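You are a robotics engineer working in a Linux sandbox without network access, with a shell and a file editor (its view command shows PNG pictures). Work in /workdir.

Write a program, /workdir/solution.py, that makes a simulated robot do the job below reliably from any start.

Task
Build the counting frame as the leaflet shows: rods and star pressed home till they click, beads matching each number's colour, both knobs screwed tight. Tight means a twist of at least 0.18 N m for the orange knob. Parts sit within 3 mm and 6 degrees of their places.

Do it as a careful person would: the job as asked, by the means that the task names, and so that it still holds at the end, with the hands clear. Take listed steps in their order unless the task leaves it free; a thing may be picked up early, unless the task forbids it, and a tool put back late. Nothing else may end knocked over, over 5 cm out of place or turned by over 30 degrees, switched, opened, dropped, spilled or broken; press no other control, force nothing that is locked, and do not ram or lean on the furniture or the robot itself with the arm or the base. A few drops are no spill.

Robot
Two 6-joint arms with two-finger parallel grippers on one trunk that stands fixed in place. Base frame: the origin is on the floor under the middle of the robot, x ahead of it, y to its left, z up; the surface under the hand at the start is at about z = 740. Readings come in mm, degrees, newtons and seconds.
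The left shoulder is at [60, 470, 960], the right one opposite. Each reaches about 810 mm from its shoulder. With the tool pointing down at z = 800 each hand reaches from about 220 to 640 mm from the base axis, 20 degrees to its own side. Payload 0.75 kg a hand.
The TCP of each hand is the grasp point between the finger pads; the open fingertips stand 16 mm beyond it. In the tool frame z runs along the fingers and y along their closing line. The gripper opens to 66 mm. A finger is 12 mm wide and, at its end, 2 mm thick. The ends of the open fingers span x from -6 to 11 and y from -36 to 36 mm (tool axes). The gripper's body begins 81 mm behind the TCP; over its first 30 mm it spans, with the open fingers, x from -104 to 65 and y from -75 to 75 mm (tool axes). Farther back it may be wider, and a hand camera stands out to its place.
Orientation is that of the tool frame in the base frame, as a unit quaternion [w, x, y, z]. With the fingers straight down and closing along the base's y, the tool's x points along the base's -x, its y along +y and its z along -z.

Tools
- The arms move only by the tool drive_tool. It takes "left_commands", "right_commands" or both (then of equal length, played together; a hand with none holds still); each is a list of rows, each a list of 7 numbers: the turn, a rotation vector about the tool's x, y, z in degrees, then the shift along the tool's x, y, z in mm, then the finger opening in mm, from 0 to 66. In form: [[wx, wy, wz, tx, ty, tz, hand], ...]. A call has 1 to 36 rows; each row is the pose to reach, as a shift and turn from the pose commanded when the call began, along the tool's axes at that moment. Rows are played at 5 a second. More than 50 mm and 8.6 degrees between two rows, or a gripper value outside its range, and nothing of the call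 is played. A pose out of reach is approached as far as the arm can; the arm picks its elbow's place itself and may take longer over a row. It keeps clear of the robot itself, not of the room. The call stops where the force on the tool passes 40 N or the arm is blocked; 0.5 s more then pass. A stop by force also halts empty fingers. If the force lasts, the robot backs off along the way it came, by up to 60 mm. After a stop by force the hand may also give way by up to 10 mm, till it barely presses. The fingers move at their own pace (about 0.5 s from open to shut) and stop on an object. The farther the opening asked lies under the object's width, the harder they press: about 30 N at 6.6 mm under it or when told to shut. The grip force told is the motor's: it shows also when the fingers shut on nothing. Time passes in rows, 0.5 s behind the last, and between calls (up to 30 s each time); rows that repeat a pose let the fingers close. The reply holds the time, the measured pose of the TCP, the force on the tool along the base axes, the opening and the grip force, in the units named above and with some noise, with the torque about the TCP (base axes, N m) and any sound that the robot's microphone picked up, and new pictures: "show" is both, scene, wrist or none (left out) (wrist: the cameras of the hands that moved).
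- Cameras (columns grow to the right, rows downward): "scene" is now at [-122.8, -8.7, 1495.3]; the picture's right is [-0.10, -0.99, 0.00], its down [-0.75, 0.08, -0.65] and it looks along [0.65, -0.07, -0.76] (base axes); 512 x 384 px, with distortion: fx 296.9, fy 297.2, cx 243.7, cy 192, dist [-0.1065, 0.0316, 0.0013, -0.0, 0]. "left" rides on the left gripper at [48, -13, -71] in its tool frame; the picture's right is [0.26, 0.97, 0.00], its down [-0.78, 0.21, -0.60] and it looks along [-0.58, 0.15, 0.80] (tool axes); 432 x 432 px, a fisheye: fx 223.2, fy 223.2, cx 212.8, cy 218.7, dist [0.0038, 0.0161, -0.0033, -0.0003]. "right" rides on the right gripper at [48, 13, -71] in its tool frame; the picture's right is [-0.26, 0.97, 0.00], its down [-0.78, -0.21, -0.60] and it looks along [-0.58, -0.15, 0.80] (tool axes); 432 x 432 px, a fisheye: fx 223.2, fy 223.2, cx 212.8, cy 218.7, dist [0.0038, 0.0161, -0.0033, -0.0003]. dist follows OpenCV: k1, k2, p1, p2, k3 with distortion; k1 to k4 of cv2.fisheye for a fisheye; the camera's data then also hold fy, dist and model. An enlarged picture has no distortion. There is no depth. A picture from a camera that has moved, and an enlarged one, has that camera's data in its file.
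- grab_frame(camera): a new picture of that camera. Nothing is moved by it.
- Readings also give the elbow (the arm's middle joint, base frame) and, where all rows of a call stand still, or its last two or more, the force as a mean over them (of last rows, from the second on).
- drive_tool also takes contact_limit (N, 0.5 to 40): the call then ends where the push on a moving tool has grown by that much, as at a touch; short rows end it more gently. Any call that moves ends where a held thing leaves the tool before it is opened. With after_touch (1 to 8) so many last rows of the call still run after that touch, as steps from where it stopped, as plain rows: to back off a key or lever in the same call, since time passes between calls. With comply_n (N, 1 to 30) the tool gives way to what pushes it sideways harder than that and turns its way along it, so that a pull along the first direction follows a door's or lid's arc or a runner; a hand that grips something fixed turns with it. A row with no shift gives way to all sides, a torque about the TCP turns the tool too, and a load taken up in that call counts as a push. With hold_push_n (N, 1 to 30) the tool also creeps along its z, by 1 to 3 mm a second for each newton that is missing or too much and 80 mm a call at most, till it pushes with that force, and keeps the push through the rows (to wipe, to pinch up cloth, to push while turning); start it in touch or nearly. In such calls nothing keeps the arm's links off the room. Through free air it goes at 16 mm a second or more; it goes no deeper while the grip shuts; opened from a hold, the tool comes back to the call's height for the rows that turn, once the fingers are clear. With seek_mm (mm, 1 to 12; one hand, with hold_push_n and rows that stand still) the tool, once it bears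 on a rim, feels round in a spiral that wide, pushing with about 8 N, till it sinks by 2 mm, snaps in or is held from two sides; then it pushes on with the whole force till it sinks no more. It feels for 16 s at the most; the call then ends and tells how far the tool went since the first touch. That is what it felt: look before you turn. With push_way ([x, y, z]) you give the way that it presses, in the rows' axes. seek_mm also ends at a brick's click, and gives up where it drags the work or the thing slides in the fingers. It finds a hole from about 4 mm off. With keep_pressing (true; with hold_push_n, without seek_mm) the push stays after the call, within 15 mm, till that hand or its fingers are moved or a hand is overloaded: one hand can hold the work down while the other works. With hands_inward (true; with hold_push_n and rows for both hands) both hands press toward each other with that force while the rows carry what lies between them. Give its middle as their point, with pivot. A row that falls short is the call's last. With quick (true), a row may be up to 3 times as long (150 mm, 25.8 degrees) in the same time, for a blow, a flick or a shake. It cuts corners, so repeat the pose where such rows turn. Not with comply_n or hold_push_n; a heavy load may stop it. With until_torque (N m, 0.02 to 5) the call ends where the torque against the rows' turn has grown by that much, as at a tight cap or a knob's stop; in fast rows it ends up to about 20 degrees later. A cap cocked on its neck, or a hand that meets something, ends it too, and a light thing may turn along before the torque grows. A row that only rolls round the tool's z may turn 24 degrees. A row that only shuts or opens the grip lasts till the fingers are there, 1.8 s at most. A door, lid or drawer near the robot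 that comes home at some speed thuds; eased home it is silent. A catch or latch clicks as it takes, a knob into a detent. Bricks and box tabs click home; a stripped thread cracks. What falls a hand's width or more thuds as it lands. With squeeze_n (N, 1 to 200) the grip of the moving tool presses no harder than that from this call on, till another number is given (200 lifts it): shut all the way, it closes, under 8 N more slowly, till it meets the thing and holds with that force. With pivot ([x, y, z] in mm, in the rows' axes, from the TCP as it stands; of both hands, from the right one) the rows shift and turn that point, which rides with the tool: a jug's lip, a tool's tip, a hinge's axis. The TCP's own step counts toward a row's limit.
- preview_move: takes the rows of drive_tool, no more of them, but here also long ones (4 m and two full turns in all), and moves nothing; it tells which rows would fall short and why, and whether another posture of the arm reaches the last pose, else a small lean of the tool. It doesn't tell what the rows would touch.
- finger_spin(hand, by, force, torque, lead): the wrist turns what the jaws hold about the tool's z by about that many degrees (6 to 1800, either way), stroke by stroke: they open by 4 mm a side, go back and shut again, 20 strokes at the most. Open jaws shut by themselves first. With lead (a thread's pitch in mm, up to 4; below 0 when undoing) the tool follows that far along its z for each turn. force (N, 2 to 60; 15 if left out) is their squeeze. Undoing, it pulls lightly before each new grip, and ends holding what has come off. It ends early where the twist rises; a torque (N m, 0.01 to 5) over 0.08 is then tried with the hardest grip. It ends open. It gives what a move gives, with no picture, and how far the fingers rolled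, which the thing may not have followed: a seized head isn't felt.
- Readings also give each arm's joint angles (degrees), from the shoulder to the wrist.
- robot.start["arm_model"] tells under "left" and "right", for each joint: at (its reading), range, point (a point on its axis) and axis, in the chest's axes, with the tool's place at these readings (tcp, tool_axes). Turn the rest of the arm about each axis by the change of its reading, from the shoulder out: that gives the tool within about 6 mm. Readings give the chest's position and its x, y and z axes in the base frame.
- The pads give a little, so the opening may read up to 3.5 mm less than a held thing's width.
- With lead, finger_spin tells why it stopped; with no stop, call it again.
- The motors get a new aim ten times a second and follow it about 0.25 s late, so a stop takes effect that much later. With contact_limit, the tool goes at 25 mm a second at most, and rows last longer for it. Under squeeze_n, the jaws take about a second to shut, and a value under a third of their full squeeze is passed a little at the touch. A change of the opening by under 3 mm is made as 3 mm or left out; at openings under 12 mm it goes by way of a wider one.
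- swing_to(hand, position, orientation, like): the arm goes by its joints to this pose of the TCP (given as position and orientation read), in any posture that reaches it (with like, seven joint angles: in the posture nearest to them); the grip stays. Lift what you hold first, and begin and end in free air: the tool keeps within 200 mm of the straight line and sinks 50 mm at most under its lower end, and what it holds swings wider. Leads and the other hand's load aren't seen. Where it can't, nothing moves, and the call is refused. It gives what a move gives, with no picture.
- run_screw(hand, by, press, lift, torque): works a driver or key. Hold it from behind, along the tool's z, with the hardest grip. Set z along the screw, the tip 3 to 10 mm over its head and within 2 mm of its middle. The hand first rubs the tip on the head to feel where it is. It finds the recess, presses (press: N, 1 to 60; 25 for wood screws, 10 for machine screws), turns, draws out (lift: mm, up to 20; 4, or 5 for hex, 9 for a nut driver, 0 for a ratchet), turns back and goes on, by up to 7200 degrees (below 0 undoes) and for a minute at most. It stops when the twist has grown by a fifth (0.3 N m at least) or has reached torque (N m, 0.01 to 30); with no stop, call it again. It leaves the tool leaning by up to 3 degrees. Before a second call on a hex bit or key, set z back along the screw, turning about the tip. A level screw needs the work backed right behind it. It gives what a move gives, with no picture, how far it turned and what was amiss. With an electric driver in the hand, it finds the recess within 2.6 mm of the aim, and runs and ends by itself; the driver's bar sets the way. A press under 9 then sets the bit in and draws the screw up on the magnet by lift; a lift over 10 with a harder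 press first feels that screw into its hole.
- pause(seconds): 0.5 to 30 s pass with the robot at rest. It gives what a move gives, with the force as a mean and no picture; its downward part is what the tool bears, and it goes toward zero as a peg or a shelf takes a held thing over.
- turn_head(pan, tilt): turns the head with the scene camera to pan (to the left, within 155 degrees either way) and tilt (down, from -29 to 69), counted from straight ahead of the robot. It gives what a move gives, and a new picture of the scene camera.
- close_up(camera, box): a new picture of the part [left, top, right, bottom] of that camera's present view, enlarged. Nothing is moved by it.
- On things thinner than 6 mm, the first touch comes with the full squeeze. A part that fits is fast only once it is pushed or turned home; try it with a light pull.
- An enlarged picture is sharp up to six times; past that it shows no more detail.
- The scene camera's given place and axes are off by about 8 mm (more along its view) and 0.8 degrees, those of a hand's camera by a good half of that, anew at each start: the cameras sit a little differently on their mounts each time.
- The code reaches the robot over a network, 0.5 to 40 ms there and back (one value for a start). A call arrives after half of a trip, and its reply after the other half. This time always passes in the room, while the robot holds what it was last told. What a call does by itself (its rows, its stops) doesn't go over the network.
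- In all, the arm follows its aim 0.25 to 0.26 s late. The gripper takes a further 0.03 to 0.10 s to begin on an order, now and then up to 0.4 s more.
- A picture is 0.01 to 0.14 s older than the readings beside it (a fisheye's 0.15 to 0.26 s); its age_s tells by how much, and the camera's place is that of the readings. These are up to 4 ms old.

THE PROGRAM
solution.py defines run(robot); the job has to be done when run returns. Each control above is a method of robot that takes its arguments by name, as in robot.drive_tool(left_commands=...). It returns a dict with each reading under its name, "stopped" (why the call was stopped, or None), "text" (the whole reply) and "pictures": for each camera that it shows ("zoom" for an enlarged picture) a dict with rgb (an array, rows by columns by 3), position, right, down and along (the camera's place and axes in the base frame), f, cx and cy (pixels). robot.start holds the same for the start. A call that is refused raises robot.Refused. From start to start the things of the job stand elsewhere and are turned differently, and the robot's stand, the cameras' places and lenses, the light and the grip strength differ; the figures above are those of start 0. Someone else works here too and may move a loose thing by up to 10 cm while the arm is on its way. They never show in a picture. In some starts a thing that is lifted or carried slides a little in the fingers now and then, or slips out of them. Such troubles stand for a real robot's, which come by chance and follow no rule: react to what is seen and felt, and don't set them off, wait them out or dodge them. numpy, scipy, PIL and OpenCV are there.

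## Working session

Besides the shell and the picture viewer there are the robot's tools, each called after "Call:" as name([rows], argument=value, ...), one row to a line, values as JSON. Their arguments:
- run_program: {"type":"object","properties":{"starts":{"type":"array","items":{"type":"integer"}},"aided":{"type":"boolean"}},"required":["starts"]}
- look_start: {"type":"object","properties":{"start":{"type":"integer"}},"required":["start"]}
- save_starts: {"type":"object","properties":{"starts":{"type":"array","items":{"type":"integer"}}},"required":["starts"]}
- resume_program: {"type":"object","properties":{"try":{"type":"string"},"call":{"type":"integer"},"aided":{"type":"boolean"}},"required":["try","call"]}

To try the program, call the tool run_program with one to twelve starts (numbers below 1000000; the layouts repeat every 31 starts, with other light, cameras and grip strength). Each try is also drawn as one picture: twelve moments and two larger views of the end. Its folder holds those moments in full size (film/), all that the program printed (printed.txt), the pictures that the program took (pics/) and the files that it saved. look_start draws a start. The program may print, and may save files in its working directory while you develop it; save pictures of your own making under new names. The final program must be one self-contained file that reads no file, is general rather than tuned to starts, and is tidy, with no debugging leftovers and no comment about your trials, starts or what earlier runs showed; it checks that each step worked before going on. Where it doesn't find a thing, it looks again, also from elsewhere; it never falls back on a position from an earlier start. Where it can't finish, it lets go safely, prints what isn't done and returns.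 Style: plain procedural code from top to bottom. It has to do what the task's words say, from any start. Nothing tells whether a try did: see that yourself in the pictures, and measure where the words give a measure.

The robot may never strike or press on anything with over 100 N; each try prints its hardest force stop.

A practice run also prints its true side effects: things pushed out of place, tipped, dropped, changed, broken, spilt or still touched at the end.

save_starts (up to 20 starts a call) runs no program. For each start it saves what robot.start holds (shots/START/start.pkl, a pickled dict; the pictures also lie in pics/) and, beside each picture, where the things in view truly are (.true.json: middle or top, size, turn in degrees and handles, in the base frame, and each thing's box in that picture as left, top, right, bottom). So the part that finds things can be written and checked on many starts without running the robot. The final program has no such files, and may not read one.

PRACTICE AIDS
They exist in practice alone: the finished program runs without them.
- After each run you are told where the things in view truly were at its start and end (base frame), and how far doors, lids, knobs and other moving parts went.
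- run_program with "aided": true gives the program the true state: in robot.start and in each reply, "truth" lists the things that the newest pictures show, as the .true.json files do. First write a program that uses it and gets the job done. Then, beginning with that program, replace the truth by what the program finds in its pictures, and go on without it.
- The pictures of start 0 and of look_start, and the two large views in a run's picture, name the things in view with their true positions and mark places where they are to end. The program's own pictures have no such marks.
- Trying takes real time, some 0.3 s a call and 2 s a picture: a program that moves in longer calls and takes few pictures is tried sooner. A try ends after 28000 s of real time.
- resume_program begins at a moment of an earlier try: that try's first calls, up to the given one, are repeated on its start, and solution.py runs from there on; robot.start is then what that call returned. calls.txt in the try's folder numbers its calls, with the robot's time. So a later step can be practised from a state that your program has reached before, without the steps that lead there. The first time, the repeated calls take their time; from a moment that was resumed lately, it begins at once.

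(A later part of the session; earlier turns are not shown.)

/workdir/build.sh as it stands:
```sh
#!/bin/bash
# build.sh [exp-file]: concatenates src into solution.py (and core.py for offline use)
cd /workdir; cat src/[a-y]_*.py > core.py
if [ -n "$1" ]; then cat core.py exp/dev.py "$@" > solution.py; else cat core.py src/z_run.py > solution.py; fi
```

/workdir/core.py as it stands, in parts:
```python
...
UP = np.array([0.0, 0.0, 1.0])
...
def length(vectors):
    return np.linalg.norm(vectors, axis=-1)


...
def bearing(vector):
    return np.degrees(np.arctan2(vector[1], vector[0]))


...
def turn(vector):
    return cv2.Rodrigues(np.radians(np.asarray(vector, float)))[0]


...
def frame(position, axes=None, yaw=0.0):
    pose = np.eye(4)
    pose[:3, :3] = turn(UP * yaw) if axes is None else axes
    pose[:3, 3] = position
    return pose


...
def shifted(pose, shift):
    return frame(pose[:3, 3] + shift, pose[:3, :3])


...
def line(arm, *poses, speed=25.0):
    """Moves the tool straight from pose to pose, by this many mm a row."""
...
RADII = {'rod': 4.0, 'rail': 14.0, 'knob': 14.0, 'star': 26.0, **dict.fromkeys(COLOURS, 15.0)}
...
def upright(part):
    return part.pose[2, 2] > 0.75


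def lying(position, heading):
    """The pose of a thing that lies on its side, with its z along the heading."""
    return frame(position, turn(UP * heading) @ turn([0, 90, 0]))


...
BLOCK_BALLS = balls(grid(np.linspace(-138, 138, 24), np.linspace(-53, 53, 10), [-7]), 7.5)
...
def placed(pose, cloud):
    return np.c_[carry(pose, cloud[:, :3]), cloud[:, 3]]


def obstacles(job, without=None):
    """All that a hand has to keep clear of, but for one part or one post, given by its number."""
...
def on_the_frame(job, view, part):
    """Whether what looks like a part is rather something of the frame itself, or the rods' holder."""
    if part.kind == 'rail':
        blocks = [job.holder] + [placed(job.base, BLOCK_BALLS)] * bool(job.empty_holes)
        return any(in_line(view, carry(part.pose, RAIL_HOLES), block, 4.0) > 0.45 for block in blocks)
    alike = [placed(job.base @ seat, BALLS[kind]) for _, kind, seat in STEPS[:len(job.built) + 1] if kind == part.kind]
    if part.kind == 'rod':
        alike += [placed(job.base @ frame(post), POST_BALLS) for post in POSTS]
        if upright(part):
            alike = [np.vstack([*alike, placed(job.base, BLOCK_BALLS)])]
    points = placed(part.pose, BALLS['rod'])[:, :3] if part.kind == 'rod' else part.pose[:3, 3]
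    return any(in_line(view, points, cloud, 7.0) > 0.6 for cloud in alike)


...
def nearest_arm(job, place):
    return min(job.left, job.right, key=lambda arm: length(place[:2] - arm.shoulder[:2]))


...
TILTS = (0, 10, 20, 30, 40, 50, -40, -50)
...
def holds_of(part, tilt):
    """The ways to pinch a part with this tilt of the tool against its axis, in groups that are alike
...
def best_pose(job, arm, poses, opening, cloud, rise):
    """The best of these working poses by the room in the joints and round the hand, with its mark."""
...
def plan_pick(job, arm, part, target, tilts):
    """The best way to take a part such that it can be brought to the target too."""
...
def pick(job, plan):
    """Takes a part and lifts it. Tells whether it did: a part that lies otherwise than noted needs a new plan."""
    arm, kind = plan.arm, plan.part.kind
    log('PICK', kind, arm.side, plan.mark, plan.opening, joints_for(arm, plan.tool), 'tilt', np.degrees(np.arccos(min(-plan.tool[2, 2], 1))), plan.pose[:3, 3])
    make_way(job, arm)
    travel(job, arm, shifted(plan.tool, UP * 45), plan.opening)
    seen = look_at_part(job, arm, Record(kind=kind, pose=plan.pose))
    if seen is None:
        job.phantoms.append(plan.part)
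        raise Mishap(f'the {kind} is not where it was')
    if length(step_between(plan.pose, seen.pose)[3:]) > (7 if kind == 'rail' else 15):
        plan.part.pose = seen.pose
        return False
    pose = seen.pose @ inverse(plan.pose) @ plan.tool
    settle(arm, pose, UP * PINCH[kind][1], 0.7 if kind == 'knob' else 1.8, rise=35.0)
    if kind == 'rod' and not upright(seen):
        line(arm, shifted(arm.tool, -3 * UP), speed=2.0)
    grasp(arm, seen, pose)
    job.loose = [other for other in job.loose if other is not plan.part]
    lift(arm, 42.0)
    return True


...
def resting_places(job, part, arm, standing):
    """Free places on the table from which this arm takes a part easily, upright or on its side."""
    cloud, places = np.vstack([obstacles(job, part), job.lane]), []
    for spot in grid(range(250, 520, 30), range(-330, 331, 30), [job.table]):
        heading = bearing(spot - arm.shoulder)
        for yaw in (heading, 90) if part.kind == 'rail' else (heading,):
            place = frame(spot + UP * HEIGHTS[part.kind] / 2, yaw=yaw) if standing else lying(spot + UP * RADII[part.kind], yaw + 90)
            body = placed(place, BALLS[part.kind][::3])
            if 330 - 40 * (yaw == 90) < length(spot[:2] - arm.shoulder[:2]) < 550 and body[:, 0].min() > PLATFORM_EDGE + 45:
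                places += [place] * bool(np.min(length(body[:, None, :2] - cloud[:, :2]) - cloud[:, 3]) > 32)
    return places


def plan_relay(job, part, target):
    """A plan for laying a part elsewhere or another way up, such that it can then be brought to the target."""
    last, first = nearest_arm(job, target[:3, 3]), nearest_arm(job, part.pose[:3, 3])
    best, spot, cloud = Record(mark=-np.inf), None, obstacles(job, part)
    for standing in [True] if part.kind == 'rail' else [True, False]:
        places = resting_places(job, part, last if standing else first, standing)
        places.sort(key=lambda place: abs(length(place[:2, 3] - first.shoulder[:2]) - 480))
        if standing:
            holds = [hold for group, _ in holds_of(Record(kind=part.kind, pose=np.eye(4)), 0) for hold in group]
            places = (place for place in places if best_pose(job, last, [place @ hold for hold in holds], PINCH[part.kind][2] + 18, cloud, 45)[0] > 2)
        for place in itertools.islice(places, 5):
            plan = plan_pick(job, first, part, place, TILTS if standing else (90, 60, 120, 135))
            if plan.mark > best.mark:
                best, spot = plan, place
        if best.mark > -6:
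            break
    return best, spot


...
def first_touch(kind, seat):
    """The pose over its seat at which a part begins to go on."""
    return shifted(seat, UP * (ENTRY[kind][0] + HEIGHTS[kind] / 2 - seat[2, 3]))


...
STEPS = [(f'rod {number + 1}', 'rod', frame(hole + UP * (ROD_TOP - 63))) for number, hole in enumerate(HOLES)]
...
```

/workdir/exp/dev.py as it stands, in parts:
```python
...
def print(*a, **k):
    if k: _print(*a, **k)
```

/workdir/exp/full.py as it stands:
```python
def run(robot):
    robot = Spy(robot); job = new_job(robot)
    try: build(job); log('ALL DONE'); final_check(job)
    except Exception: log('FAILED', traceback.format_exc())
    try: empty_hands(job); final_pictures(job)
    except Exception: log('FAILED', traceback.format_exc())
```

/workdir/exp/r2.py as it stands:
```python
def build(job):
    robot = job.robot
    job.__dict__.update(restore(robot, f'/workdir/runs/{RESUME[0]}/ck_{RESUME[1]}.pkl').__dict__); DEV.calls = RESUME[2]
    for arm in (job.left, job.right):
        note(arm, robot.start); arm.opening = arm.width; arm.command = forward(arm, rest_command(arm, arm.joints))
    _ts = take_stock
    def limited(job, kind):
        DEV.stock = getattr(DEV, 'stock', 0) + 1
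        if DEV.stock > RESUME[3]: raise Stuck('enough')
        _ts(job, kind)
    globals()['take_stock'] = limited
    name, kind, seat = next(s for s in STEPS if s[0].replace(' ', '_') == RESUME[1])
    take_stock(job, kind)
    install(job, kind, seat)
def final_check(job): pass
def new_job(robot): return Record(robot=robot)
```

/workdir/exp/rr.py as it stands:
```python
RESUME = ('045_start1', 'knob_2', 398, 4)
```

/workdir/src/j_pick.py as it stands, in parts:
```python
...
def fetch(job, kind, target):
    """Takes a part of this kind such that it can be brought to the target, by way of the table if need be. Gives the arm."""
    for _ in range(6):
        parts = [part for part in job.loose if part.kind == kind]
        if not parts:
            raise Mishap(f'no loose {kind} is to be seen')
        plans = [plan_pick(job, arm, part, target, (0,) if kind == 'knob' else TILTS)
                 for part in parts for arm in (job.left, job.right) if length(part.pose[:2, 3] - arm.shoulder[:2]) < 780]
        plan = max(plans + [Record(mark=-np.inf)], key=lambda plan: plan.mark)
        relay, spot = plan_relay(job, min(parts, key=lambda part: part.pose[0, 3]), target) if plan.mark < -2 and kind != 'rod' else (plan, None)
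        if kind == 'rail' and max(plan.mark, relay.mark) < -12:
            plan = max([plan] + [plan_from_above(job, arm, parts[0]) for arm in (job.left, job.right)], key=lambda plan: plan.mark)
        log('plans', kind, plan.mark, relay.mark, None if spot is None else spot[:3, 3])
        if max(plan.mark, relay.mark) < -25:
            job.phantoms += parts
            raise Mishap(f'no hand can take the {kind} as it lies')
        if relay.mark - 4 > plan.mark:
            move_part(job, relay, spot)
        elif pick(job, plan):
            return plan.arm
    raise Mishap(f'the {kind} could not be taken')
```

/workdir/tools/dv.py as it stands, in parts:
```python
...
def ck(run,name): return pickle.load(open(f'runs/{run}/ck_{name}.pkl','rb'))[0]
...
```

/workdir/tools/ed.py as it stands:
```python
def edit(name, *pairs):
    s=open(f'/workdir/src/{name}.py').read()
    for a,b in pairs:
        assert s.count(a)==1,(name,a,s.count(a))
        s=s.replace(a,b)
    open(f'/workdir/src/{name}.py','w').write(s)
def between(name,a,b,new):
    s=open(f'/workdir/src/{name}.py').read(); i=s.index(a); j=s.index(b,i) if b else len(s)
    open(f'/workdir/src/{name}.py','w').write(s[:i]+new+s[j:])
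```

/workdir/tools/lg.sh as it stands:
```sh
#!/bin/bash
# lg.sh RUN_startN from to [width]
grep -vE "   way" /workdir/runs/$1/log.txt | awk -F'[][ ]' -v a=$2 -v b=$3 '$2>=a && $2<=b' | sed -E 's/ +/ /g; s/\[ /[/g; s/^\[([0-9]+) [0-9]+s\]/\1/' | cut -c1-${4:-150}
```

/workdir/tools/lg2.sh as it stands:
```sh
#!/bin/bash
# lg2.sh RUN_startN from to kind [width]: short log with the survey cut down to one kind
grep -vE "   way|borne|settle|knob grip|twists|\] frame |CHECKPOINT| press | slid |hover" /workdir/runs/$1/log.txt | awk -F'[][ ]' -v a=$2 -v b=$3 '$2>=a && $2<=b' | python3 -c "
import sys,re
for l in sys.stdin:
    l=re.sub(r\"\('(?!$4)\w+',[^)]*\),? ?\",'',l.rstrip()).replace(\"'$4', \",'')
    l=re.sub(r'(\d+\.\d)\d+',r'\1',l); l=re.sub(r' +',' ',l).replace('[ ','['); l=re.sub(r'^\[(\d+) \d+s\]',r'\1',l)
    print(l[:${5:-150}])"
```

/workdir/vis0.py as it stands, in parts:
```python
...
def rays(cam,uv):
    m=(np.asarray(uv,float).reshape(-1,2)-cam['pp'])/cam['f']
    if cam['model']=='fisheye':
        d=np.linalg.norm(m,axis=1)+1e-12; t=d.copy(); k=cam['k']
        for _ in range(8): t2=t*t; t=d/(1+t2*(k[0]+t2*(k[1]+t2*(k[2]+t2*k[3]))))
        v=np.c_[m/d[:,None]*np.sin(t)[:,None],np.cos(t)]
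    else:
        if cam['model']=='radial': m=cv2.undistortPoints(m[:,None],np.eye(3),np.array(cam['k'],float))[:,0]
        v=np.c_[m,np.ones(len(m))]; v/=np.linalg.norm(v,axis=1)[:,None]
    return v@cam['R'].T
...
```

Call:
run_program(starts=[8,11,13,15,0,2,4,6])

```text
start 8: the program ran to its end; ended at 681 s after 453 calls; force stops 0; side effects: none; picture: runs/047_start8/film.png
truly, at the start (base frame, mm): counting frame base middle [553.0, 83.0, 813.0], turned -65.0 degrees; purple bead middle [593.0, 377.0, 754.0], turned -90.0 degrees; blue bead middle [461.0, 443.0, 754.0], turned -90.0 degrees; blue bead middle [659.0, 410.0, 754.0], turned -90.0 degrees; red bead middle [527.0, 410.0, 754.0], turned -90.0 degrees; red bead middle [659.0, 344.0, 754.0], turned -90.0 degrees; red bead middle [527.0, 476.0, 754.0], turned -90.0 degrees; green bead middle [461.0, 377.0, 754.0], turned -90.0 degrees; green bead middle [659.0, 476.0, 754.0], turned -90.0 degrees; green bead middle [527.0, 344.0, 754.0], turned -90.0 degrees; green bead middle [593.0, 443.0, 754.0], turned -90.0 degrees; top rail middle [559.0, -411.0, 752.0], turned 179.0 degrees; bead rod middle [485.0, -328.0, 812.0], turned -90.0 degrees; bead rod middle [535.0, -328.0, 812.0], turned -90.0 degrees; bead rod middle [585.0, -328.0, 812.0], turned -90.0 degrees; bead rod middle [635.0, -328.0, 812.0], turned -90.0 degrees
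truly, at the end (base frame, mm): counting frame base middle [293.0, -13.0, 813.0], turned -90.0 degrees; purple bead middle [593.0, 377.0, 754.0], turned -90.0 degrees; blue bead middle [461.0, 443.0, 754.0], turned -90.0 degrees; blue bead middle [659.0, 410.0, 754.0], turned -90.0 degrees; red bead middle [527.0, 410.0, 754.0], turned -90.0 degrees; red bead middle [659.0, 344.0, 754.0], turned -90.0 degrees; red bead middle [527.0, 476.0, 754.0], turned -90.0 degrees; green bead middle [461.0, 377.0, 754.0], turned -90.0 degrees; green bead middle [659.0, 476.0, 754.0], turned -90.0 degrees; green bead middle [527.0, 344.0, 754.0], turned -90.0 degrees; green bead middle [593.0, 443.0, 754.0], turned -90.0 degrees; top rail middle [559.0, -411.0, 752.0], turned 179.0 degrees; bead rod middle [312.0, 62.0, 815.0], turned -43.0 degrees; bead rod middle [311.0, -38.0, 815.0], turned 112.0 degrees; bead rod middle [194.0, 18.0, 744.0], turned 4.0 degrees; bead rod middle [311.0, 12.0, 815.0], turned -43.0 degrees

start 11: the program ran to its end; ended at 594 s after 403 calls; force stops 0; side effects: count rod on the floor; picture: runs/047_start11/film.png
truly, at the start (base frame, mm): counting frame base middle [585.0, 20.0, 813.0], turned 91.0 degrees; purple bead middle [575.0, 315.0, 754.0], turned 83.0 degrees; blue bead middle [450.0, 394.0, 754.0], turned -86.0 degrees; blue bead middle [649.0, 373.0, 754.0], turned -86.0 degrees; red bead middle [501.0, 379.0, 754.0], turned 91.0 degrees; red bead middle [653.0, 307.0, 754.0], turned -86.0 degrees; red bead middle [513.0, 431.0, 754.0], turned -86.0 degrees; green bead middle [454.0, 328.0, 754.0], turned -86.0 degrees; green bead middle [645.0, 439.0, 754.0], turned -86.0 degrees; green bead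 middle [522.0, 299.0, 754.0], turned -86.0 degrees; green bead middle [581.0, 402.0, 754.0], turned -86.0 degrees; top rail middle [533.0, -225.0, 765.0], turned 168.0 degrees; bead rod middle [470.0, -389.0, 812.0], turned -95.0 degrees; bead rod middle [520.0, -393.0, 812.0], turned -95.0 degrees; bead rod middle [569.0, -397.0, 812.0], turned -95.0 degrees; bead rod middle [619.0, -402.0, 812.0], turned -95.0 degrees
truly, at the end (base frame, mm): counting frame base middle [281.0, -21.0, 813.0], turned 86.0 degrees; purple bead middle [575.0, 315.0, 754.0], turned 83.0 degrees; blue bead middle [450.0, 394.0, 754.0], turned -86.0 degrees; blue bead middle [649.0, 373.0, 754.0], turned -86.0 degrees; red bead middle [501.0, 379.0, 754.0], turned 91.0 degrees; red bead middle [653.0, 307.0, 754.0], turned -86.0 degrees; red bead middle [513.0, 431.0, 754.0], turned -86.0 degrees; green bead middle [454.0, 328.0, 754.0], turned -86.0 degrees; green bead middle [645.0, 439.0, 754.0], turned -86.0 degrees; green bead middle [522.0, 299.0, 754.0], turned -86.0 degrees; green bead middle [581.0, 402.0, 754.0], turned -86.0 degrees; top rail middle [532.0, -226.0, 765.0], turned 169.0 degrees; bead rod middle [261.0, -45.0, 815.0], turned -42.0 degrees; bead rod middle [397.0, -67.0, 744.0], turned 141.0 degrees; bead rod middle [258.0, -95.0, 815.0], turned -42.0 degrees; orange knob middle [462.0, -314.0, 757.0], turned -95.0 degrees

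start 13: the program ran to its end; ended at 655 s after 422 calls; force stops 0; side effects: none; picture: runs/047_start13/film.png
truly, at the start (base frame, mm): counting frame base middle [545.0, -2.0, 813.0], turned -171.0 degrees; purple bead middle [616.0, 252.0, 754.0], turned -119.0 degrees; blue bead middle [487.0, 312.0, 754.0], turned -82.0 degrees; blue bead middle [688.0, 307.0, 754.0], turned -82.0 degrees; red bead middle [557.0, 288.0, 754.0], turned -82.0 degrees; red bead middle [697.0, 241.0, 754.0], turned -82.0 degrees; red bead middle [548.0, 354.0, 754.0], turned -82.0 degrees; green bead middle [496.0, 246.0, 754.0], turned -82.0 degrees; green bead middle [679.0, 372.0, 754.0], turned -82.0 degrees; green bead middle [566.0, 223.0, 754.0], turned -82.0 degrees; green bead middle [638.0, 337.0, 754.0], turned -167.0 degrees; top rail middle [589.0, -213.0, 761.0], turned -21.0 degrees; bead rod middle [530.0, -441.0, 812.0], turned -89.0 degrees; bead rod middle [580.0, -440.0, 812.0], turned -89.0 degrees; bead rod middle [630.0, -439.0, 812.0], turned -89.0 degrees; bead rod middle [680.0, -438.0, 812.0], turned -89.0 degrees
truly, at the end (base frame, mm): counting frame base middle [280.0, -6.0, 813.0], turned 96.0 degrees; purple bead middle [616.0, 252.0, 754.0], turned -119.0 degrees; blue bead middle [487.0, 312.0, 754.0], turned -82.0 degrees; blue bead middle [688.0, 307.0, 754.0], turned -82.0 degrees; red bead middle [557.0, 288.0, 754.0], turned -82.0 degrees; red bead middle [697.0, 241.0, 754.0], turned -82.0 degrees; red bead middle [548.0, 354.0, 754.0], turned -82.0 degrees; green bead middle [496.0, 246.0, 754.0], turned -82.0 degrees; green bead middle [679.0, 372.0, 754.0], turned -82.0 degrees; green bead middle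 [566.0, 223.0, 754.0], turned -82.0 degrees; green bead middle [638.0, 337.0, 754.0], turned -167.0 degrees; top rail middle [589.0, -213.0, 761.0], turned -21.0 degrees; bead rod middle [270.0, -83.0, 815.0], turned -21.0 degrees; bead rod middle [240.0, -77.0, 774.0], turned -85.0 degrees; bead rod middle [347.0, -160.0, 744.0], turned 117.0 degrees; bead rod middle [265.0, -33.0, 815.0], turned -21.0 degrees

start 15: the program ran to its end; ended at 784 s after 515 calls; force stops 0; side effects: none; picture: runs/047_start15/film.png
truly, at the start (base frame, mm): counting frame base middle [502.0, 24.0, 813.0], turned 18.0 degrees; purple bead middle [583.0, 329.0, 754.0], turned -92.0 degrees; blue bead middle [453.0, 399.0, 754.0], turned -92.0 degrees; blue bead middle [650.0, 361.0, 754.0], turned -92.0 degrees; red bead middle [518.0, 364.0, 754.0], turned -92.0 degrees; red bead middle [648.0, 295.0, 754.0], turned -92.0 degrees; red bead middle [520.0, 430.0, 754.0], turned -92.0 degrees; green bead middle [451.0, 333.0, 754.0], turned -92.0 degrees; green bead middle [652.0, 427.0, 754.0], turned -92.0 degrees; green bead middle [517.0, 298.0, 754.0], turned -92.0 degrees; green bead middle [585.0, 395.0, 754.0], turned -92.0 degrees; top rail middle [494.0, -151.0, 750.0], turned 178.0 degrees; bead rod middle [482.0, -396.0, 812.0], turned -90.0 degrees; bead rod middle [532.0, -396.0, 812.0], turned -90.0 degrees; bead rod middle [582.0, -396.0, 812.0], turned -90.0 degrees; bead rod middle [632.0, -396.0, 812.0], turned -90.0 degrees
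truly, at the end (base frame, mm): counting frame base middle [272.0, 0.0, 813.0], turned 78.0 degrees; purple bead middle [583.0, 329.0, 754.0], turned -92.0 degrees; blue bead middle [453.0, 399.0, 754.0], turned -92.0 degrees; blue bead middle [650.0, 361.0, 754.0], turned -92.0 degrees; red bead middle [518.0, 364.0, 754.0], turned -92.0 degrees; red bead middle [648.0, 295.0, 754.0], turned -92.0 degrees; red bead middle [520.0, 430.0, 754.0], turned -92.0 degrees; green bead middle [451.0, 333.0, 754.0], turned -92.0 degrees; green bead middle [652.0, 427.0, 754.0], turned -92.0 degrees; green bead middle [517.0, 298.0, 754.0], turned -92.0 degrees; green bead middle [585.0, 395.0, 754.0], turned -92.0 degrees; top rail middle [494.0, -151.0, 750.0], turned 178.0 degrees; bead rod middle [239.0, -70.0, 815.0], turned -48.0 degrees; bead rod middle [260.0, 28.0, 815.0], turned -59.0 degrees; bead rod middle [250.0, -21.0, 815.0], turned -36.0 degrees; bead rod middle [142.0, -13.0, 744.0], turned -14.0 degrees

start 0: the program ran to its end; ended at 639 s after 433 calls; force stops 0; side effects: count rod on the floor; picture: runs/047_start0/film.png
truly, at the start (base frame, mm): counting frame base middle [506.0, 61.0, 813.0], turned -25.0 degrees; purple bead middle [570.0, 311.0, 754.0], turned -87.0 degrees; blue bead middle [434.0, 369.0, 754.0], turned -87.0 degrees; blue bead middle [634.0, 348.0, 754.0], turned -87.0 degrees; red bead middle [502.0, 340.0, 754.0], turned -87.0 degrees; red bead middle [638.0, 282.0, 754.0], turned -87.0 degrees; red bead middle [498.0, 406.0, 754.0], turned -87.0 degrees; green bead middle [438.0, 304.0, 754.0], turned -87.0 degrees; green bead middle [630.0, 414.0, 754.0], turned -87.0 degrees; green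 bead middle [506.0, 275.0, 754.0], turned -87.0 degrees; green bead middle [566.0, 377.0, 754.0], turned -87.0 degrees; top rail middle [524.0, -163.0, 761.0], turned -17.0 degrees; bead rod middle [476.0, -383.0, 812.0], turned -90.0 degrees; bead rod middle [526.0, -383.0, 812.0], turned -90.0 degrees; bead rod middle [576.0, -383.0, 812.0], turned -90.0 degrees; bead rod middle [626.0, -384.0, 812.0], turned -90.0 degrees
truly, at the end (base frame, mm): counting frame base middle [293.0, -2.0, 813.0], turned -90.0 degrees; purple bead middle [570.0, 311.0, 754.0], turned -87.0 degrees; blue bead middle [434.0, 369.0, 754.0], turned -87.0 degrees; blue bead middle [634.0, 348.0, 754.0], turned -87.0 degrees; red bead middle [502.0, 340.0, 754.0], turned -87.0 degrees; red bead middle [638.0, 282.0, 754.0], turned -87.0 degrees; red bead middle [498.0, 406.0, 754.0], turned -87.0 degrees; green bead middle [438.0, 304.0, 754.0], turned -87.0 degrees; green bead middle [630.0, 414.0, 754.0], turned -87.0 degrees; green bead middle [506.0, 275.0, 754.0], turned -87.0 degrees; green bead middle [566.0, 377.0, 754.0], turned -87.0 degrees; top rail middle [524.0, -163.0, 761.0], turned -17.0 degrees; bead rod middle [30.0, 345.0, 4.0], turned -85.0 degrees; bead rod middle [310.0, 73.0, 815.0], turned -44.0 degrees; bead rod middle [311.0, -27.0, 815.0], turned 41.0 degrees; bead rod middle [311.0, 23.0, 815.0], turned -45.0 degrees

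start 2: the program ran to its end; ended at 664 s after 455 calls; force stops 0; side effects: count rod on the floor; picture: runs/047_start2/film.png
truly, at the start (base frame, mm): counting frame base middle [495.0, 56.0, 813.0], turned -30.0 degrees; purple bead middle [574.0, 326.0, 754.0], turned -94.0 degrees; blue bead middle [447.0, 401.0, 754.0], turned -94.0 degrees; blue bead middle [642.0, 354.0, 754.0], turned -94.0 degrees; red bead middle [510.0, 364.0, 754.0], turned -94.0 degrees; red bead middle [637.0, 289.0, 754.0], turned -94.0 degrees; red bead middle [515.0, 430.0, 754.0], turned -94.0 degrees; green bead middle [442.0, 336.0, 754.0], turned -94.0 degrees; green bead middle [647.0, 420.0, 754.0], turned -94.0 degrees; green bead middle [506.0, 298.0, 754.0], turned -94.0 degrees; green bead middle [574.0, 418.0, 754.0], turned -78.0 degrees; top rail middle [548.0, -223.0, 763.0], turned 2.0 degrees; bead rod middle [479.0, -374.0, 812.0], turned -88.0 degrees; bead rod middle [529.0, -372.0, 812.0], turned -88.0 degrees; bead rod middle [579.0, -370.0, 812.0], turned -88.0 degrees; bead rod middle [629.0, -368.0, 812.0], turned -88.0 degrees
truly, at the end (base frame, mm): counting frame base middle [288.0, 1.0, 813.0], turned -89.0 degrees; purple bead middle [574.0, 326.0, 754.0], turned -94.0 degrees; blue bead middle [447.0, 401.0, 754.0], turned -94.0 degrees; blue bead middle [642.0, 354.0, 754.0], turned -94.0 degrees; red bead middle [510.0, 364.0, 754.0], turned -94.0 degrees; red bead middle [637.0, 289.0, 754.0], turned -94.0 degrees; red bead middle [515.0, 430.0, 754.0], turned -94.0 degrees; green bead middle [442.0, 336.0, 754.0], turned -94.0 degrees; green bead middle [647.0, 420.0, 754.0], turned -94.0 degrees; green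 bead middle [506.0, 298.0, 754.0], turned -94.0 degrees; green bead middle [574.0, 418.0, 754.0], turned -78.0 degrees; top rail middle [548.0, -223.0, 763.0], turned 2.0 degrees; bead rod middle [305.0, 76.0, 815.0], turned -47.0 degrees; bead rod middle [306.0, -24.0, 815.0], turned 160.0 degrees; bead rod middle [302.0, -166.0, 4.0], turned -130.0 degrees; bead rod middle [306.0, 26.0, 815.0], turned -42.0 degrees

start 4: the program ran to its end; ended at 564 s after 379 calls; force stops 0; side effects: none; picture: runs/047_start4/film.png
truly, at the start (base frame, mm): counting frame base middle [497.0, 54.0, 813.0], turned -24.0 degrees; purple bead middle [566.0, 341.0, 754.0], turned 166.0 degrees; blue bead middle [442.0, 389.0, 754.0], turned -91.0 degrees; blue bead middle [640.0, 352.0, 754.0], turned -91.0 degrees; red bead middle [508.0, 355.0, 754.0], turned -91.0 degrees; red bead middle [638.0, 286.0, 754.0], turned -91.0 degrees; red bead middle [509.0, 421.0, 754.0], turned -91.0 degrees; green bead middle [441.0, 323.0, 754.0], turned -91.0 degrees; green bead middle [641.0, 418.0, 754.0], turned -91.0 degrees; green bead middle [506.0, 289.0, 754.0], turned -91.0 degrees; green bead middle [574.0, 387.0, 754.0], turned -91.0 degrees; top rail middle [560.0, -230.0, 763.0], turned 0.0 degrees; bead rod middle [485.0, -378.0, 812.0], turned -90.0 degrees; bead rod middle [535.0, -378.0, 812.0], turned -90.0 degrees; bead rod middle [585.0, -378.0, 812.0], turned -90.0 degrees; bead rod middle [635.0, -378.0, 812.0], turned -90.0 degrees
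truly, at the end (base frame, mm): counting frame base middle [287.0, 5.0, 813.0], turned -89.0 degrees; purple bead middle [566.0, 341.0, 754.0], turned 166.0 degrees; blue bead middle [442.0, 389.0, 754.0], turned -91.0 degrees; blue bead middle [640.0, 352.0, 754.0], turned -91.0 degrees; red bead middle [508.0, 355.0, 754.0], turned -91.0 degrees; red bead middle [638.0, 286.0, 754.0], turned -91.0 degrees; red bead middle [509.0, 421.0, 754.0], turned -91.0 degrees; green bead middle [441.0, 323.0, 754.0], turned -91.0 degrees; green bead middle [641.0, 418.0, 754.0], turned -91.0 degrees; green bead middle [506.0, 289.0, 754.0], turned -91.0 degrees; green bead middle [574.0, 387.0, 754.0], turned -91.0 degrees; top rail middle [560.0, -230.0, 763.0], turned 0.0 degrees; bead rod middle [303.0, 80.0, 815.0], turned -42.0 degrees; bead rod middle [145.0, -98.0, 744.0], turned -171.0 degrees; bead rod middle [304.0, 30.0, 815.0], turned -43.0 degrees; bead rod middle [305.0, -20.0, 815.0], turned -43.0 degrees

start 6: the program ran to its end; ended at 748 s after 459 calls; force stops 0; side effects: none; picture: runs/047_start6/film.png
truly, at the start (base frame, mm): counting frame base middle [545.0, 72.0, 813.0], turned -97.0 degrees; purple bead middle [570.0, 327.0, 754.0], turned -89.0 degrees; blue bead middle [438.0, 392.0, 754.0], turned -89.0 degrees; blue bead middle [636.0, 361.0, 754.0], turned -89.0 degrees; red bead middle [528.0, 357.0, 754.0], turned -89.0 degrees; red bead middle [637.0, 295.0, 754.0], turned -89.0 degrees; red bead middle [503.0, 426.0, 754.0], turned -89.0 degrees; green bead middle [438.0, 326.0, 754.0], turned -89.0 degrees; green bead middle [635.0, 427.0, 754.0], turned -89.0 degrees; green bead middle [505.0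, 294.0, 754.0], turned -89.0 degrees; green bead middle [570.0, 393.0, 754.0], turned -89.0 degrees; top rail middle [543.0, -192.0, 765.0], turned 165.0 degrees; bead rod middle [485.0, -378.0, 812.0], turned -90.0 degrees; bead rod middle [535.0, -378.0, 812.0], turned -90.0 degrees; bead rod middle [585.0, -378.0, 812.0], turned -90.0 degrees; bead rod middle [635.0, -378.0, 812.0], turned -90.0 degrees
truly, at the end (base frame, mm): counting frame base middle [274.0, -7.0, 813.0], turned -96.0 degrees; purple bead middle [570.0, 327.0, 754.0], turned -89.0 degrees; blue bead middle [438.0, 392.0, 754.0], turned -89.0 degrees; blue bead middle [636.0, 361.0, 754.0], turned -89.0 degrees; red bead middle [528.0, 357.0, 754.0], turned -89.0 degrees; red bead middle [637.0, 295.0, 754.0], turned -89.0 degrees; red bead middle [503.0, 426.0, 754.0], turned -89.0 degrees; green bead middle [438.0, 326.0, 754.0], turned -89.0 degrees; green bead middle [635.0, 427.0, 754.0], turned -89.0 degrees; green bead middle [505.0, 294.0, 754.0], turned -89.0 degrees; green bead middle [570.0, 393.0, 754.0], turned -89.0 degrees; top rail middle [543.0, -192.0, 765.0], turned 165.0 degrees; bead rod middle [300.0, 66.0, 815.0], turned -35.0 degrees; bead rod middle [207.0, -110.0, 833.0], turned -90.0 degrees; bead rod middle [295.0, 17.0, 815.0], turned -34.0 degrees; bead rod middle [290.0, -33.0, 815.0], turned -35.0 degrees
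```

```bash
cd /workdir; for s in 8 11 13 15 0 2 4 6; do echo "== $s"; grep -E "INJECTED|MISHAP|HAND OVER|ALL DONE|search rod \[\(|stopped|reach" runs/047_start$s/log.txt | sed -E 's/([0-9]+\.[0-9])[0-9]+/\1/g; s/ +/ /g; s/^\[([0-9]+) [0-9]+s\]/\1/' | grep -v "held thing left" | cut -c1-95 | head -11; done
```

```text
== 8
191 INJECTED DROP rod [178.1 -50.7 924.8 ]
235 INJECTED DROP rod [176.8 -49.1 922.2]
331 search rod [(264, -22, 773, 1.0), (323, -4, 773, 0.3), (620, -339, 748, 0.2)]
338 HAND OVER left [ 360. 0. 1060.2] [ 0. -0.5 0.8] [ -42.8 12.0 91.9 -58.3 45.3 -103.4] [46.9 
388 search rod [(618, -339, 748, 0.2)]
388 MISHAP no hand can take the rod as it lies
405 search rod [(194, 22, 748, 1.1)]
405 MISHAP no hand can take the rod as it lies
421 search rod [(557, -341, 748, 0.2)]
421 MISHAP no hand can take the rod as it lies
438 search rod [(237, 20, 773, 0.5)]
== 11
174 INJECTED DROP rod [147.7 -92.6 930.7]
209 MISHAP the rod is not where it was
246 INJECTED DROP rod [225.7 -58.7 922.2]
327 search rod [(593, -426, 747, 0.2), (302, -41, 772, 0.2)]
327 MISHAP no hand can take the rod as it lies
341 search rod [(516, -420, 747, 0.2), (589, -415, 747, 0.2)]
341 MISHAP no hand can take the rod as it lies
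355 search rod [(302, -41, 772, 0.2), (532, -421, 747, 0.2), (534, -399, 747, 0.2)]
358 MISHAP the rod is not where it was
378 search rod [(261, -60, 772, 0.2)]
389 HAND OVER right [ 360. 0. 1059.2] [0. 0.5 0.8] [ 33.8 29.7 76.7 78.1 80.7 -89.4] [-45.3 16.
== 13
174 INJECTED DROP rod [174.7 -76.1 920.5 ]
199 MISHAP the fingers slipped off the rod
240 INJECTED DROP rod [154.3 -84.2 928.4]
260 MISHAP the right hand came down on something
343 search rod [(349, -178, 748, 0.9), (254, -81, 773, 0.8), (384, -162, 748, 0.3), (313, -93, 
353 MISHAP the fingers missed the rod
373 search rod [(254, -81, 773, 0.8), (333, -167, 748, 0.4), (317, -161, 773, 0.4), (665, -460,
386 MISHAP the fingers missed the rod
406 search rod [(256, -78, 773, 0.8), (334, -165, 748, 0.5), (318, -160, 773, 0.5), (271, 131, 
418 MISHAP the fingers missed the rod
 try: build(job); log('ALL DONE'); final_check(job)
== 15
211 INJECTED DROP rod [230.2 -40.0 905.2]
291 INJECTED DROP rod [256.6 14.5 899.7]
312 search rod [(248, -47, 773, 1.0), (239, -84, 773, 0.2), (536, -426, 748, 0.2), (604, -420, 
335 search rod [(248, -47, 773, 1.0), (239, -82, 773, 0.2), (568, -426, 748, 0.2), (527, -426, 
340 * drive_tool left hand out of reach, approached as far as the arm can: row 6 (row 6: the ar
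341 * drive_tool left hand out of reach, approached as far as the arm can: row 1 (row 1: the ar
342 * drive_tool left hand out of reach, approached as far as the arm can: row 1 (row 1: the ar
343 * drive_tool left hand out of reach, approached as far as the arm can: row 1 (row 1: the ar
347 MISHAP the fingers missed the rod
367 search rod [(240, -45, 773, 0.9), (288, -43, 773, 0.8), (261, -141, 773, 0.3), (236, -83, 7
377 MISHAP the fingers missed the rod
== 0
161 INJECTED DROP rod [141.3 -71.1 929.6]
196 MISHAP the rod is not where it was
239 INJECTED DROP rod [242.1 -2.1 901.8 ]
319 search rod [(307, 31, 772, 1.0), (349, 52, 747, 0.3), (333, 50, 772, 0.3), (597, -409, 747,
326 HAND OVER right [ 360. 0. 1059.9] [0. 0.5 0.8] [ 35.2 30.4 76.0 76.3 79.6 -86.3] [-47.3 17.
393 search rod [(597, -407, 747, 0.2), (537, -410, 747, 0.2)]
393 MISHAP no hand can take the rod as it lies
407 search rod [(533, -407, 747, 0.2)]
407 MISHAP no hand can take the rod as it lies
430 search rod [(168, 342, 747, 0.5), (167, 433, 747, 0.4), (167, 200, 747, 0.4)]
430 MISHAP no hand can take the rod as it lies
== 2
183 INJECTED DROP rod [194.1 5.1 917.1 ]
218 MISHAP the rod is not where it was
280 INJECTED DROP rod [256.0 8.2 893.9]
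355 search rod [(260, 57, 747, 0.7), (248, 55, 772, 0.7), (608, -393, 747, 0.2), (545, -395, 74
355 MISHAP no hand can take the rod as it lies
369 search rod [(249, 56, 772, 0.8), (595, -394, 747, 0.2), (410, 93, 747, 0.2)]
378 HAND OVER left [ 360. 0. 1059.9] [ 0. -0.5 0.8] [ -43.2 12.5 91.7 -53.8 48.9 -104.5] [ 47.5
440 search rod [(598, -395, 747, 0.2)]
440 MISHAP no hand can take the rod as it lies
454 search rod [(623, -396, 747, 0.2), (544, -395, 747, 0.2)]
454 MISHAP no hand can take the rod as it lies
== 4
182 INJECTED DROP rod [216.6 -10.3 912.3]
279 search rod [(614, -396, 748, 0.2), (528, -396, 748, 0.2)]
279 MISHAP no hand can take the rod as it lies
293 search rod [(551, -396, 748, 0.2)]
293 MISHAP no hand can take the rod as it lies
307 search rod [(530, -402, 748, 0.2)]
307 MISHAP no hand can take the rod as it lies
321 search rod [(576, -402, 748, 0.2), (638, -399, 748, 0.2)]
321 MISHAP no hand can take the rod as it lies
338 search rod [(218, 71, 748, 0.6)]
338 MISHAP no hand can take the rod as it lies
== 6
183 INJECTED DROP rod [ 211.2 -109.5 984.0]
277 search rod [(248, -126, 774, 0.3), (557, -409, 749, 0.2), (613, -407, 749, 0.2)]
280 MISHAP the rod is not where it was
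299 search rod [(599, -407, 749, 0.2)]
299 MISHAP no hand can take the rod as it lies
313 search rod [(613, -407, 749, 0.2), (548, -407, 749, 0.2)]
313 MISHAP no hand can take the rod as it lies
336 search rod [(177, 413, 749, 0.4), (175, 300, 749, 0.4)]
336 MISHAP no hand can take the rod as it lies
361 search rod [(175, 327, 749, 0.4)]
361 MISHAP no hand can take the rod as it lies
```

```bash
cd /workdir && tools/lg.sh 047_start13 343 386 140 | grep -vE "survey|borne"; tools/lg.sh 047_start15 335 377 140 | grep -vE "survey|borne|search" | head -22
```

```text
343 search rod [(349, -178, 748, 0.91), (254, -81, 773, 0.8), (384, -162, 748, 0.34), (313, -93, 773, 0.25), (666, -460, 748, 0.24), (601, -
343 plans rod -8.39 -8.39 None
343 PICK rod right -8.39 22.0 [44.99 33.9 101.5 -1.91 44.99 -161.31] tilt 0.0 [349. -177.61 748.36]
347 look rod plain 1.0993495 support 0.73 95 step [9.48 2.31 1.55 -0.12 0.02 -0.55]
348 settle [-0.37 -0.05 1.17 0. -0. 0.11]
350 grip 0.0 8.0 [2.22 1.7 0.65 0.44 -0.37 -0.12] 22.9
353 MISHAP the fingers missed the rod
373 search rod [(254, -81, 773, 0.81), (333, -167, 748, 0.42), (317, -161, 773, 0.42), (665, -460, 748, 0.25), (313, -93, 773, 0.23), (601, 
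373 plans rod -19.43 -19.43 None
373 PICK rod right -19.43 22.0 [50.91 45.51 78.78 21.43 77.36 -137.85] tilt 30.0 [254.36 -80.53 773.36]
377 look rod plain 0.7703352 support 0.76 113 step [-16.37 0.24 -3.31 -0. -0.79 -1.18]
378 settle [-4.51 1.56 -5.05 0. 0. 0.4 ]
379 settle [-4.38 1.48 -4.94 0. 0. 0.45]
380 settle [-4.3 1.17 -4.93 0. 0. 0.29]
381 settle [-4.4 1.07 -5.12 0. 0. 0.51]
383 grip 14.1 8.0 [4.99 -2.18 5.34 0.1 -0.61 -0.21] 33.1
386 MISHAP the fingers missed the rod
335 plans rod -19.27 -19.27 None
335 PICK rod left -19.27 22.0 [-62.88 37.37 95.34 -35.64 30.19 76.44] tilt 30.0 [248.27 -46.65 773.35]
338 look rod plain 0.82274574 support 0.68 100 step [-4.77 -11.69 -3.41 0.85 -0.18 2.11]
339 settle [-7.51 2.03 -6.45 0. 0. -0.62]
340 * drive_tool left hand out of reach, approached as far as the arm can: row 6 (row 6: the arm would meet the robot's body; short by 4.0 m
340 settle [-4.54 0.2 -4.51 0. 0. -0.43]
341 * drive_tool left hand out of reach, approached as far as the arm can: row 1 (row 1: the arm would meet the robot's body; short by 6.0 m
341 settle [-4.45 0.3 -4.41 0. 0. -0.43]
342 * drive_tool left hand out of reach, approached as far as the arm can: row 1 (row 1: the arm would meet the robot's body; short by 8.0 m
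342 settle [-4.45 0.3 -4.41 0. 0. -0.43]
343 * drive_tool left hand out of reach, approached as far as the arm can: row 1 (row 1: the arm would meet the robot's body; short by 11.0 
344 grip 14.1 8.0 [4.55 -0.64 4.19 -1.01 -1.12 -0.29] 31.4
347 MISHAP the fingers missed the rod
367 plans rod -15.23 -15.23 None
367 PICK rod left -15.23 22.0 [-64.42 36.12 97.89 -35.73 27.06 72.99] tilt 30.0 [239.99 -45.34 773.35]
370 look rod plain 0.9509564 support 0.56 88 step [-2.26 -1.73 7.63 -5.49 1.01 -1.95]
371 settle [-2.73 1.35 -0.44 0. 0. -0.23]
372 settle [-1.2 -0.81 0.61 -0. 0. 0.19]
374 grip 14.4 8.0 [1.94 1.52 -3.1 -0.03 -0.04 -0.27] 31.1
377 MISHAP the fingers missed the rod
```

```bash
cd /workdir && cat > /tmp/m.py <<'E'
import sys; sys.path.insert(0,'/workdir/tools'); sys.path.insert(0,'/workdir')
from dv import *
import core
core.log=lambda *a:None
job=ck('045_start1','knob_2'); job.loose=[p for p in job.loose if p.kind!='knob']
target=job.base@first_touch('knob',STEPS[16][2])
for pos in ([402,-91,754],[480,-60,754],[330,-220,754]):
  for h in (48+90,48-90,48,48+180):
    part=Record(kind='knob',pose=lying(pos,h)); J=Record(**job.__dict__); J.loose=job.loose+[part]
    last=nearest_arm(J,target[:3,3]); cloud=obstacles(J,part)
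    places=resting_places(J,part,last,True); holds=[hold for g,_ in holds_of(Record(kind='knob',pose=np.eye(4)),0) for hold in g]
    good=[p for p in places if best_pose(J,last,[p@x for x in holds],46,cloud,45)[0]>2]
    good.sort(key=lambda place: abs(length(place[:2, 3] - last.shoulder[:2]) - 480))
    print(pos,h,len(places),len(good),[round(float(plan_pick(J,last,part,p,TILTS).mark),1) for p in good[:5]],[round(float(plan_pick(J,last,part,p,(50,60,65,70)).mark),1) for p in good[:3]])
E
python3 /tmp/m.py
```

```text
[402, -91, 754] 138 15 13 [-24.5, -24.7, -25.0, -24.7, -27.8] [-38.2, -47.0, -28.7]
[402, -91, 754] -42 15 13 [-0.7, -1.0, -0.8, -1.0, -1.6] [-11.6, -20.4, -2.1]
[402, -91, 754] 48 15 13 [-63.0, -63.3, -62.7, -63.3, -62.7] [-72.2, -81.0, -62.7]
[402, -91, 754] 228 15 13 [-276.8, -276.9, -276.8, -277.0, -277.0] [-288.1, -296.9, -278.6]
[480, -60, 754] 138 15 13 [-55.0, -55.3, -50.1, -55.0, -50.1] [-59.6, -68.4, -50.1]
[480, -60, 754] -42 15 13 [-64.1, -64.4, -64.6, -64.4, -64.8] [-74.3, -83.0, -64.8]
[480, -60, 754] 48 15 13 [-61.7, -61.9, -61.4, -61.9, -61.4] [-70.9, -79.6, -61.4]
[480, -60, 754] 228 15 13 [-56.1, -56.4, -56.6, -56.4, -57.5] [-67.0, -75.8, -57.5]
[330, -220, 754] 138 15 13 [-31.6, -31.7, -31.6, -31.8, -31.8] [-43.4, -52.2, -33.9]
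[330, -220, 754] -42 15 13 [-0.6, -0.8, -1.1, -0.8, -1.7] [-11.2, -20.0, -1.7]
[330, -220, 754] 48 15 13 [-17.1, -17.2, -17.0, -17.3, -17.3] [-27.7, -36.5, -18.2]
[330, -220, 754] 228 15 13 [-211.8, -212.0, -211.3, -212.0, -211.3] [-220.8, -229.6, -211.3]
```

```bash
cd /workdir && cat > /tmp/e.py <<'E'
import sys; sys.path.insert(0,'/workdir/tools')
from ed import *
edit('j_pick',
("lying(spot + UP * RADII[part.kind], yaw + 90)","lying(spot + UP * RADII[part.kind], yaw + 90 * arm.sign)"),
("(90, 60, 120, 135))","(90, 60, 120, 135, -90, -60, -135))"),
("line(arm, shifted(arm.tool, -3 * UP), speed=2.0)","line(arm, shifted(arm.tool, -7 * UP), speed=2.0)"))
edit('g_survey',
('''        if upright(part):
            alike = [np.vstack([*alike, placed(job.base, BLOCK_BALLS)])]
''','''        if upright(part):
            alike = [np.vstack([*alike, placed(job.base, BLOCK_BALLS)])]
        elif part.support < 0.45:
            alike.append(job.holder + [0, 0, 0, 12])
'''))
E
python3 /tmp/e.py && ./build.sh exp/full.py && cat > /tmp/m.py <<'E'
import sys; sys.path.insert(0,'/workdir/tools'); sys.path.insert(0,'/workdir')
from dv import *
import core,time
core.log=lambda *a:None
job=ck('045_start1','knob_2'); job.loose=[p for p in job.loose if p.kind!='knob']
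target=job.base@first_touch('knob',STEPS[16][2])
cases=[frame(p,turn([180,0,0])) for p in ([474,-126,752],[450,150,752])]+[lying(p,h) for p in ([402,-91,754],[480,100,754]) for h in (0,60,138,200,260,318)]
for pose in cases:
    part=Record(kind='knob',pose=pose); J=Record(**job.__dict__); J.loose=job.loose+[part]; out=[]; t=time.time()
    for k in range(5):
        plan=max([plan_pick(J,a,part,target,(0,)) for a in (J.left,J.right)],key=lambda p:p.mark)
        if plan.mark>-2: out.append('OK'); break
        r,spot=plan_relay(J,part,target)
        out.append((round(float(r.mark)),r.arm.side[0] if spot is not None else '', None if spot is None else ('up' if spot[2,2]>.7 else int(bearing(spot[:3,2])))))
        if r.mark<-25: break
        part.pose=spot
    print(pose[:2,3].round(),int(bearing(pose[:3,2])),int(pose[2,2]),out,round(time.time()-t))
E
python3 /tmp/m.py
```

```text
[ 474. -126.] -90 -1 [(-1, 'r', -68), (1, 'r', -65), (3, 'r', -46), (-1, 'r', 'up'), 'OK'] 2
[450. 150.] -90 -1 [(-3, 'l', 56), (-1, 'l', 'up'), 'OK'] 1
[402. -91.] 0 0 [(3, 'r', -46), (-1, 'r', 'up'), 'OK'] 1
[402. -91.] 59 0 [(-1, 'r', -46), (-1, 'r', 'up'), 'OK'] 1
[402. -91.] 138 0 [(1, 'r', -65), (3, 'r', -46), (-1, 'r', 'up'), 'OK'] 2
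[402. -91.] -160 0 [(-2, 'r', -46), (-1, 'r', 'up'), 'OK'] 1
[402. -91.] -100 0 [(-2, 'r', 'up'), 'OK'] 0
[402. -91.] -41 0 [(-1, 'r', 'up'), 'OK'] 0
[480. 100.] 0 0 [(2, 'l', 46), (-1, 'l', 'up'), 'OK'] 1
[480. 100.] 59 0 [(-2, 'l', 'up'), 'OK'] 0
[480. 100.] 138 0 [(3, 'l', 54), (-1, 'l', 'up'), 'OK'] 1
[480. 100.] -160 0 [(3, 'l', 54), (-1, 'l', 'up'), 'OK'] 1
[480. 100.] -100 0 [(2, 'l', 46), (-1, 'l', 'up'), 'OK'] 1
[480. 100.] -41 0 [(3, 'l', 46), (-1, 'l', 'up'), 'OK'] 1
```

```bash
cd /workdir && sed -i "s/    for _ in range(6):\n        parts/XX/" src/j_pick.py && python3 - <<'E'
import sys; sys.path.insert(0,'/workdir/tools')
from ed import *
edit('j_pick',('''    for _ in range(6):
        parts =''','''    for _ in range(8):
        parts ='''))
E
./build.sh exp/full.py && python3 tools/lint.py solution.py | tail -3
```

```text
undefined []
unused ['_', 'balls_of', 'restore', 'star_point', 'stroke_outline', 'time']
dups {'fitted', 'look'}
```

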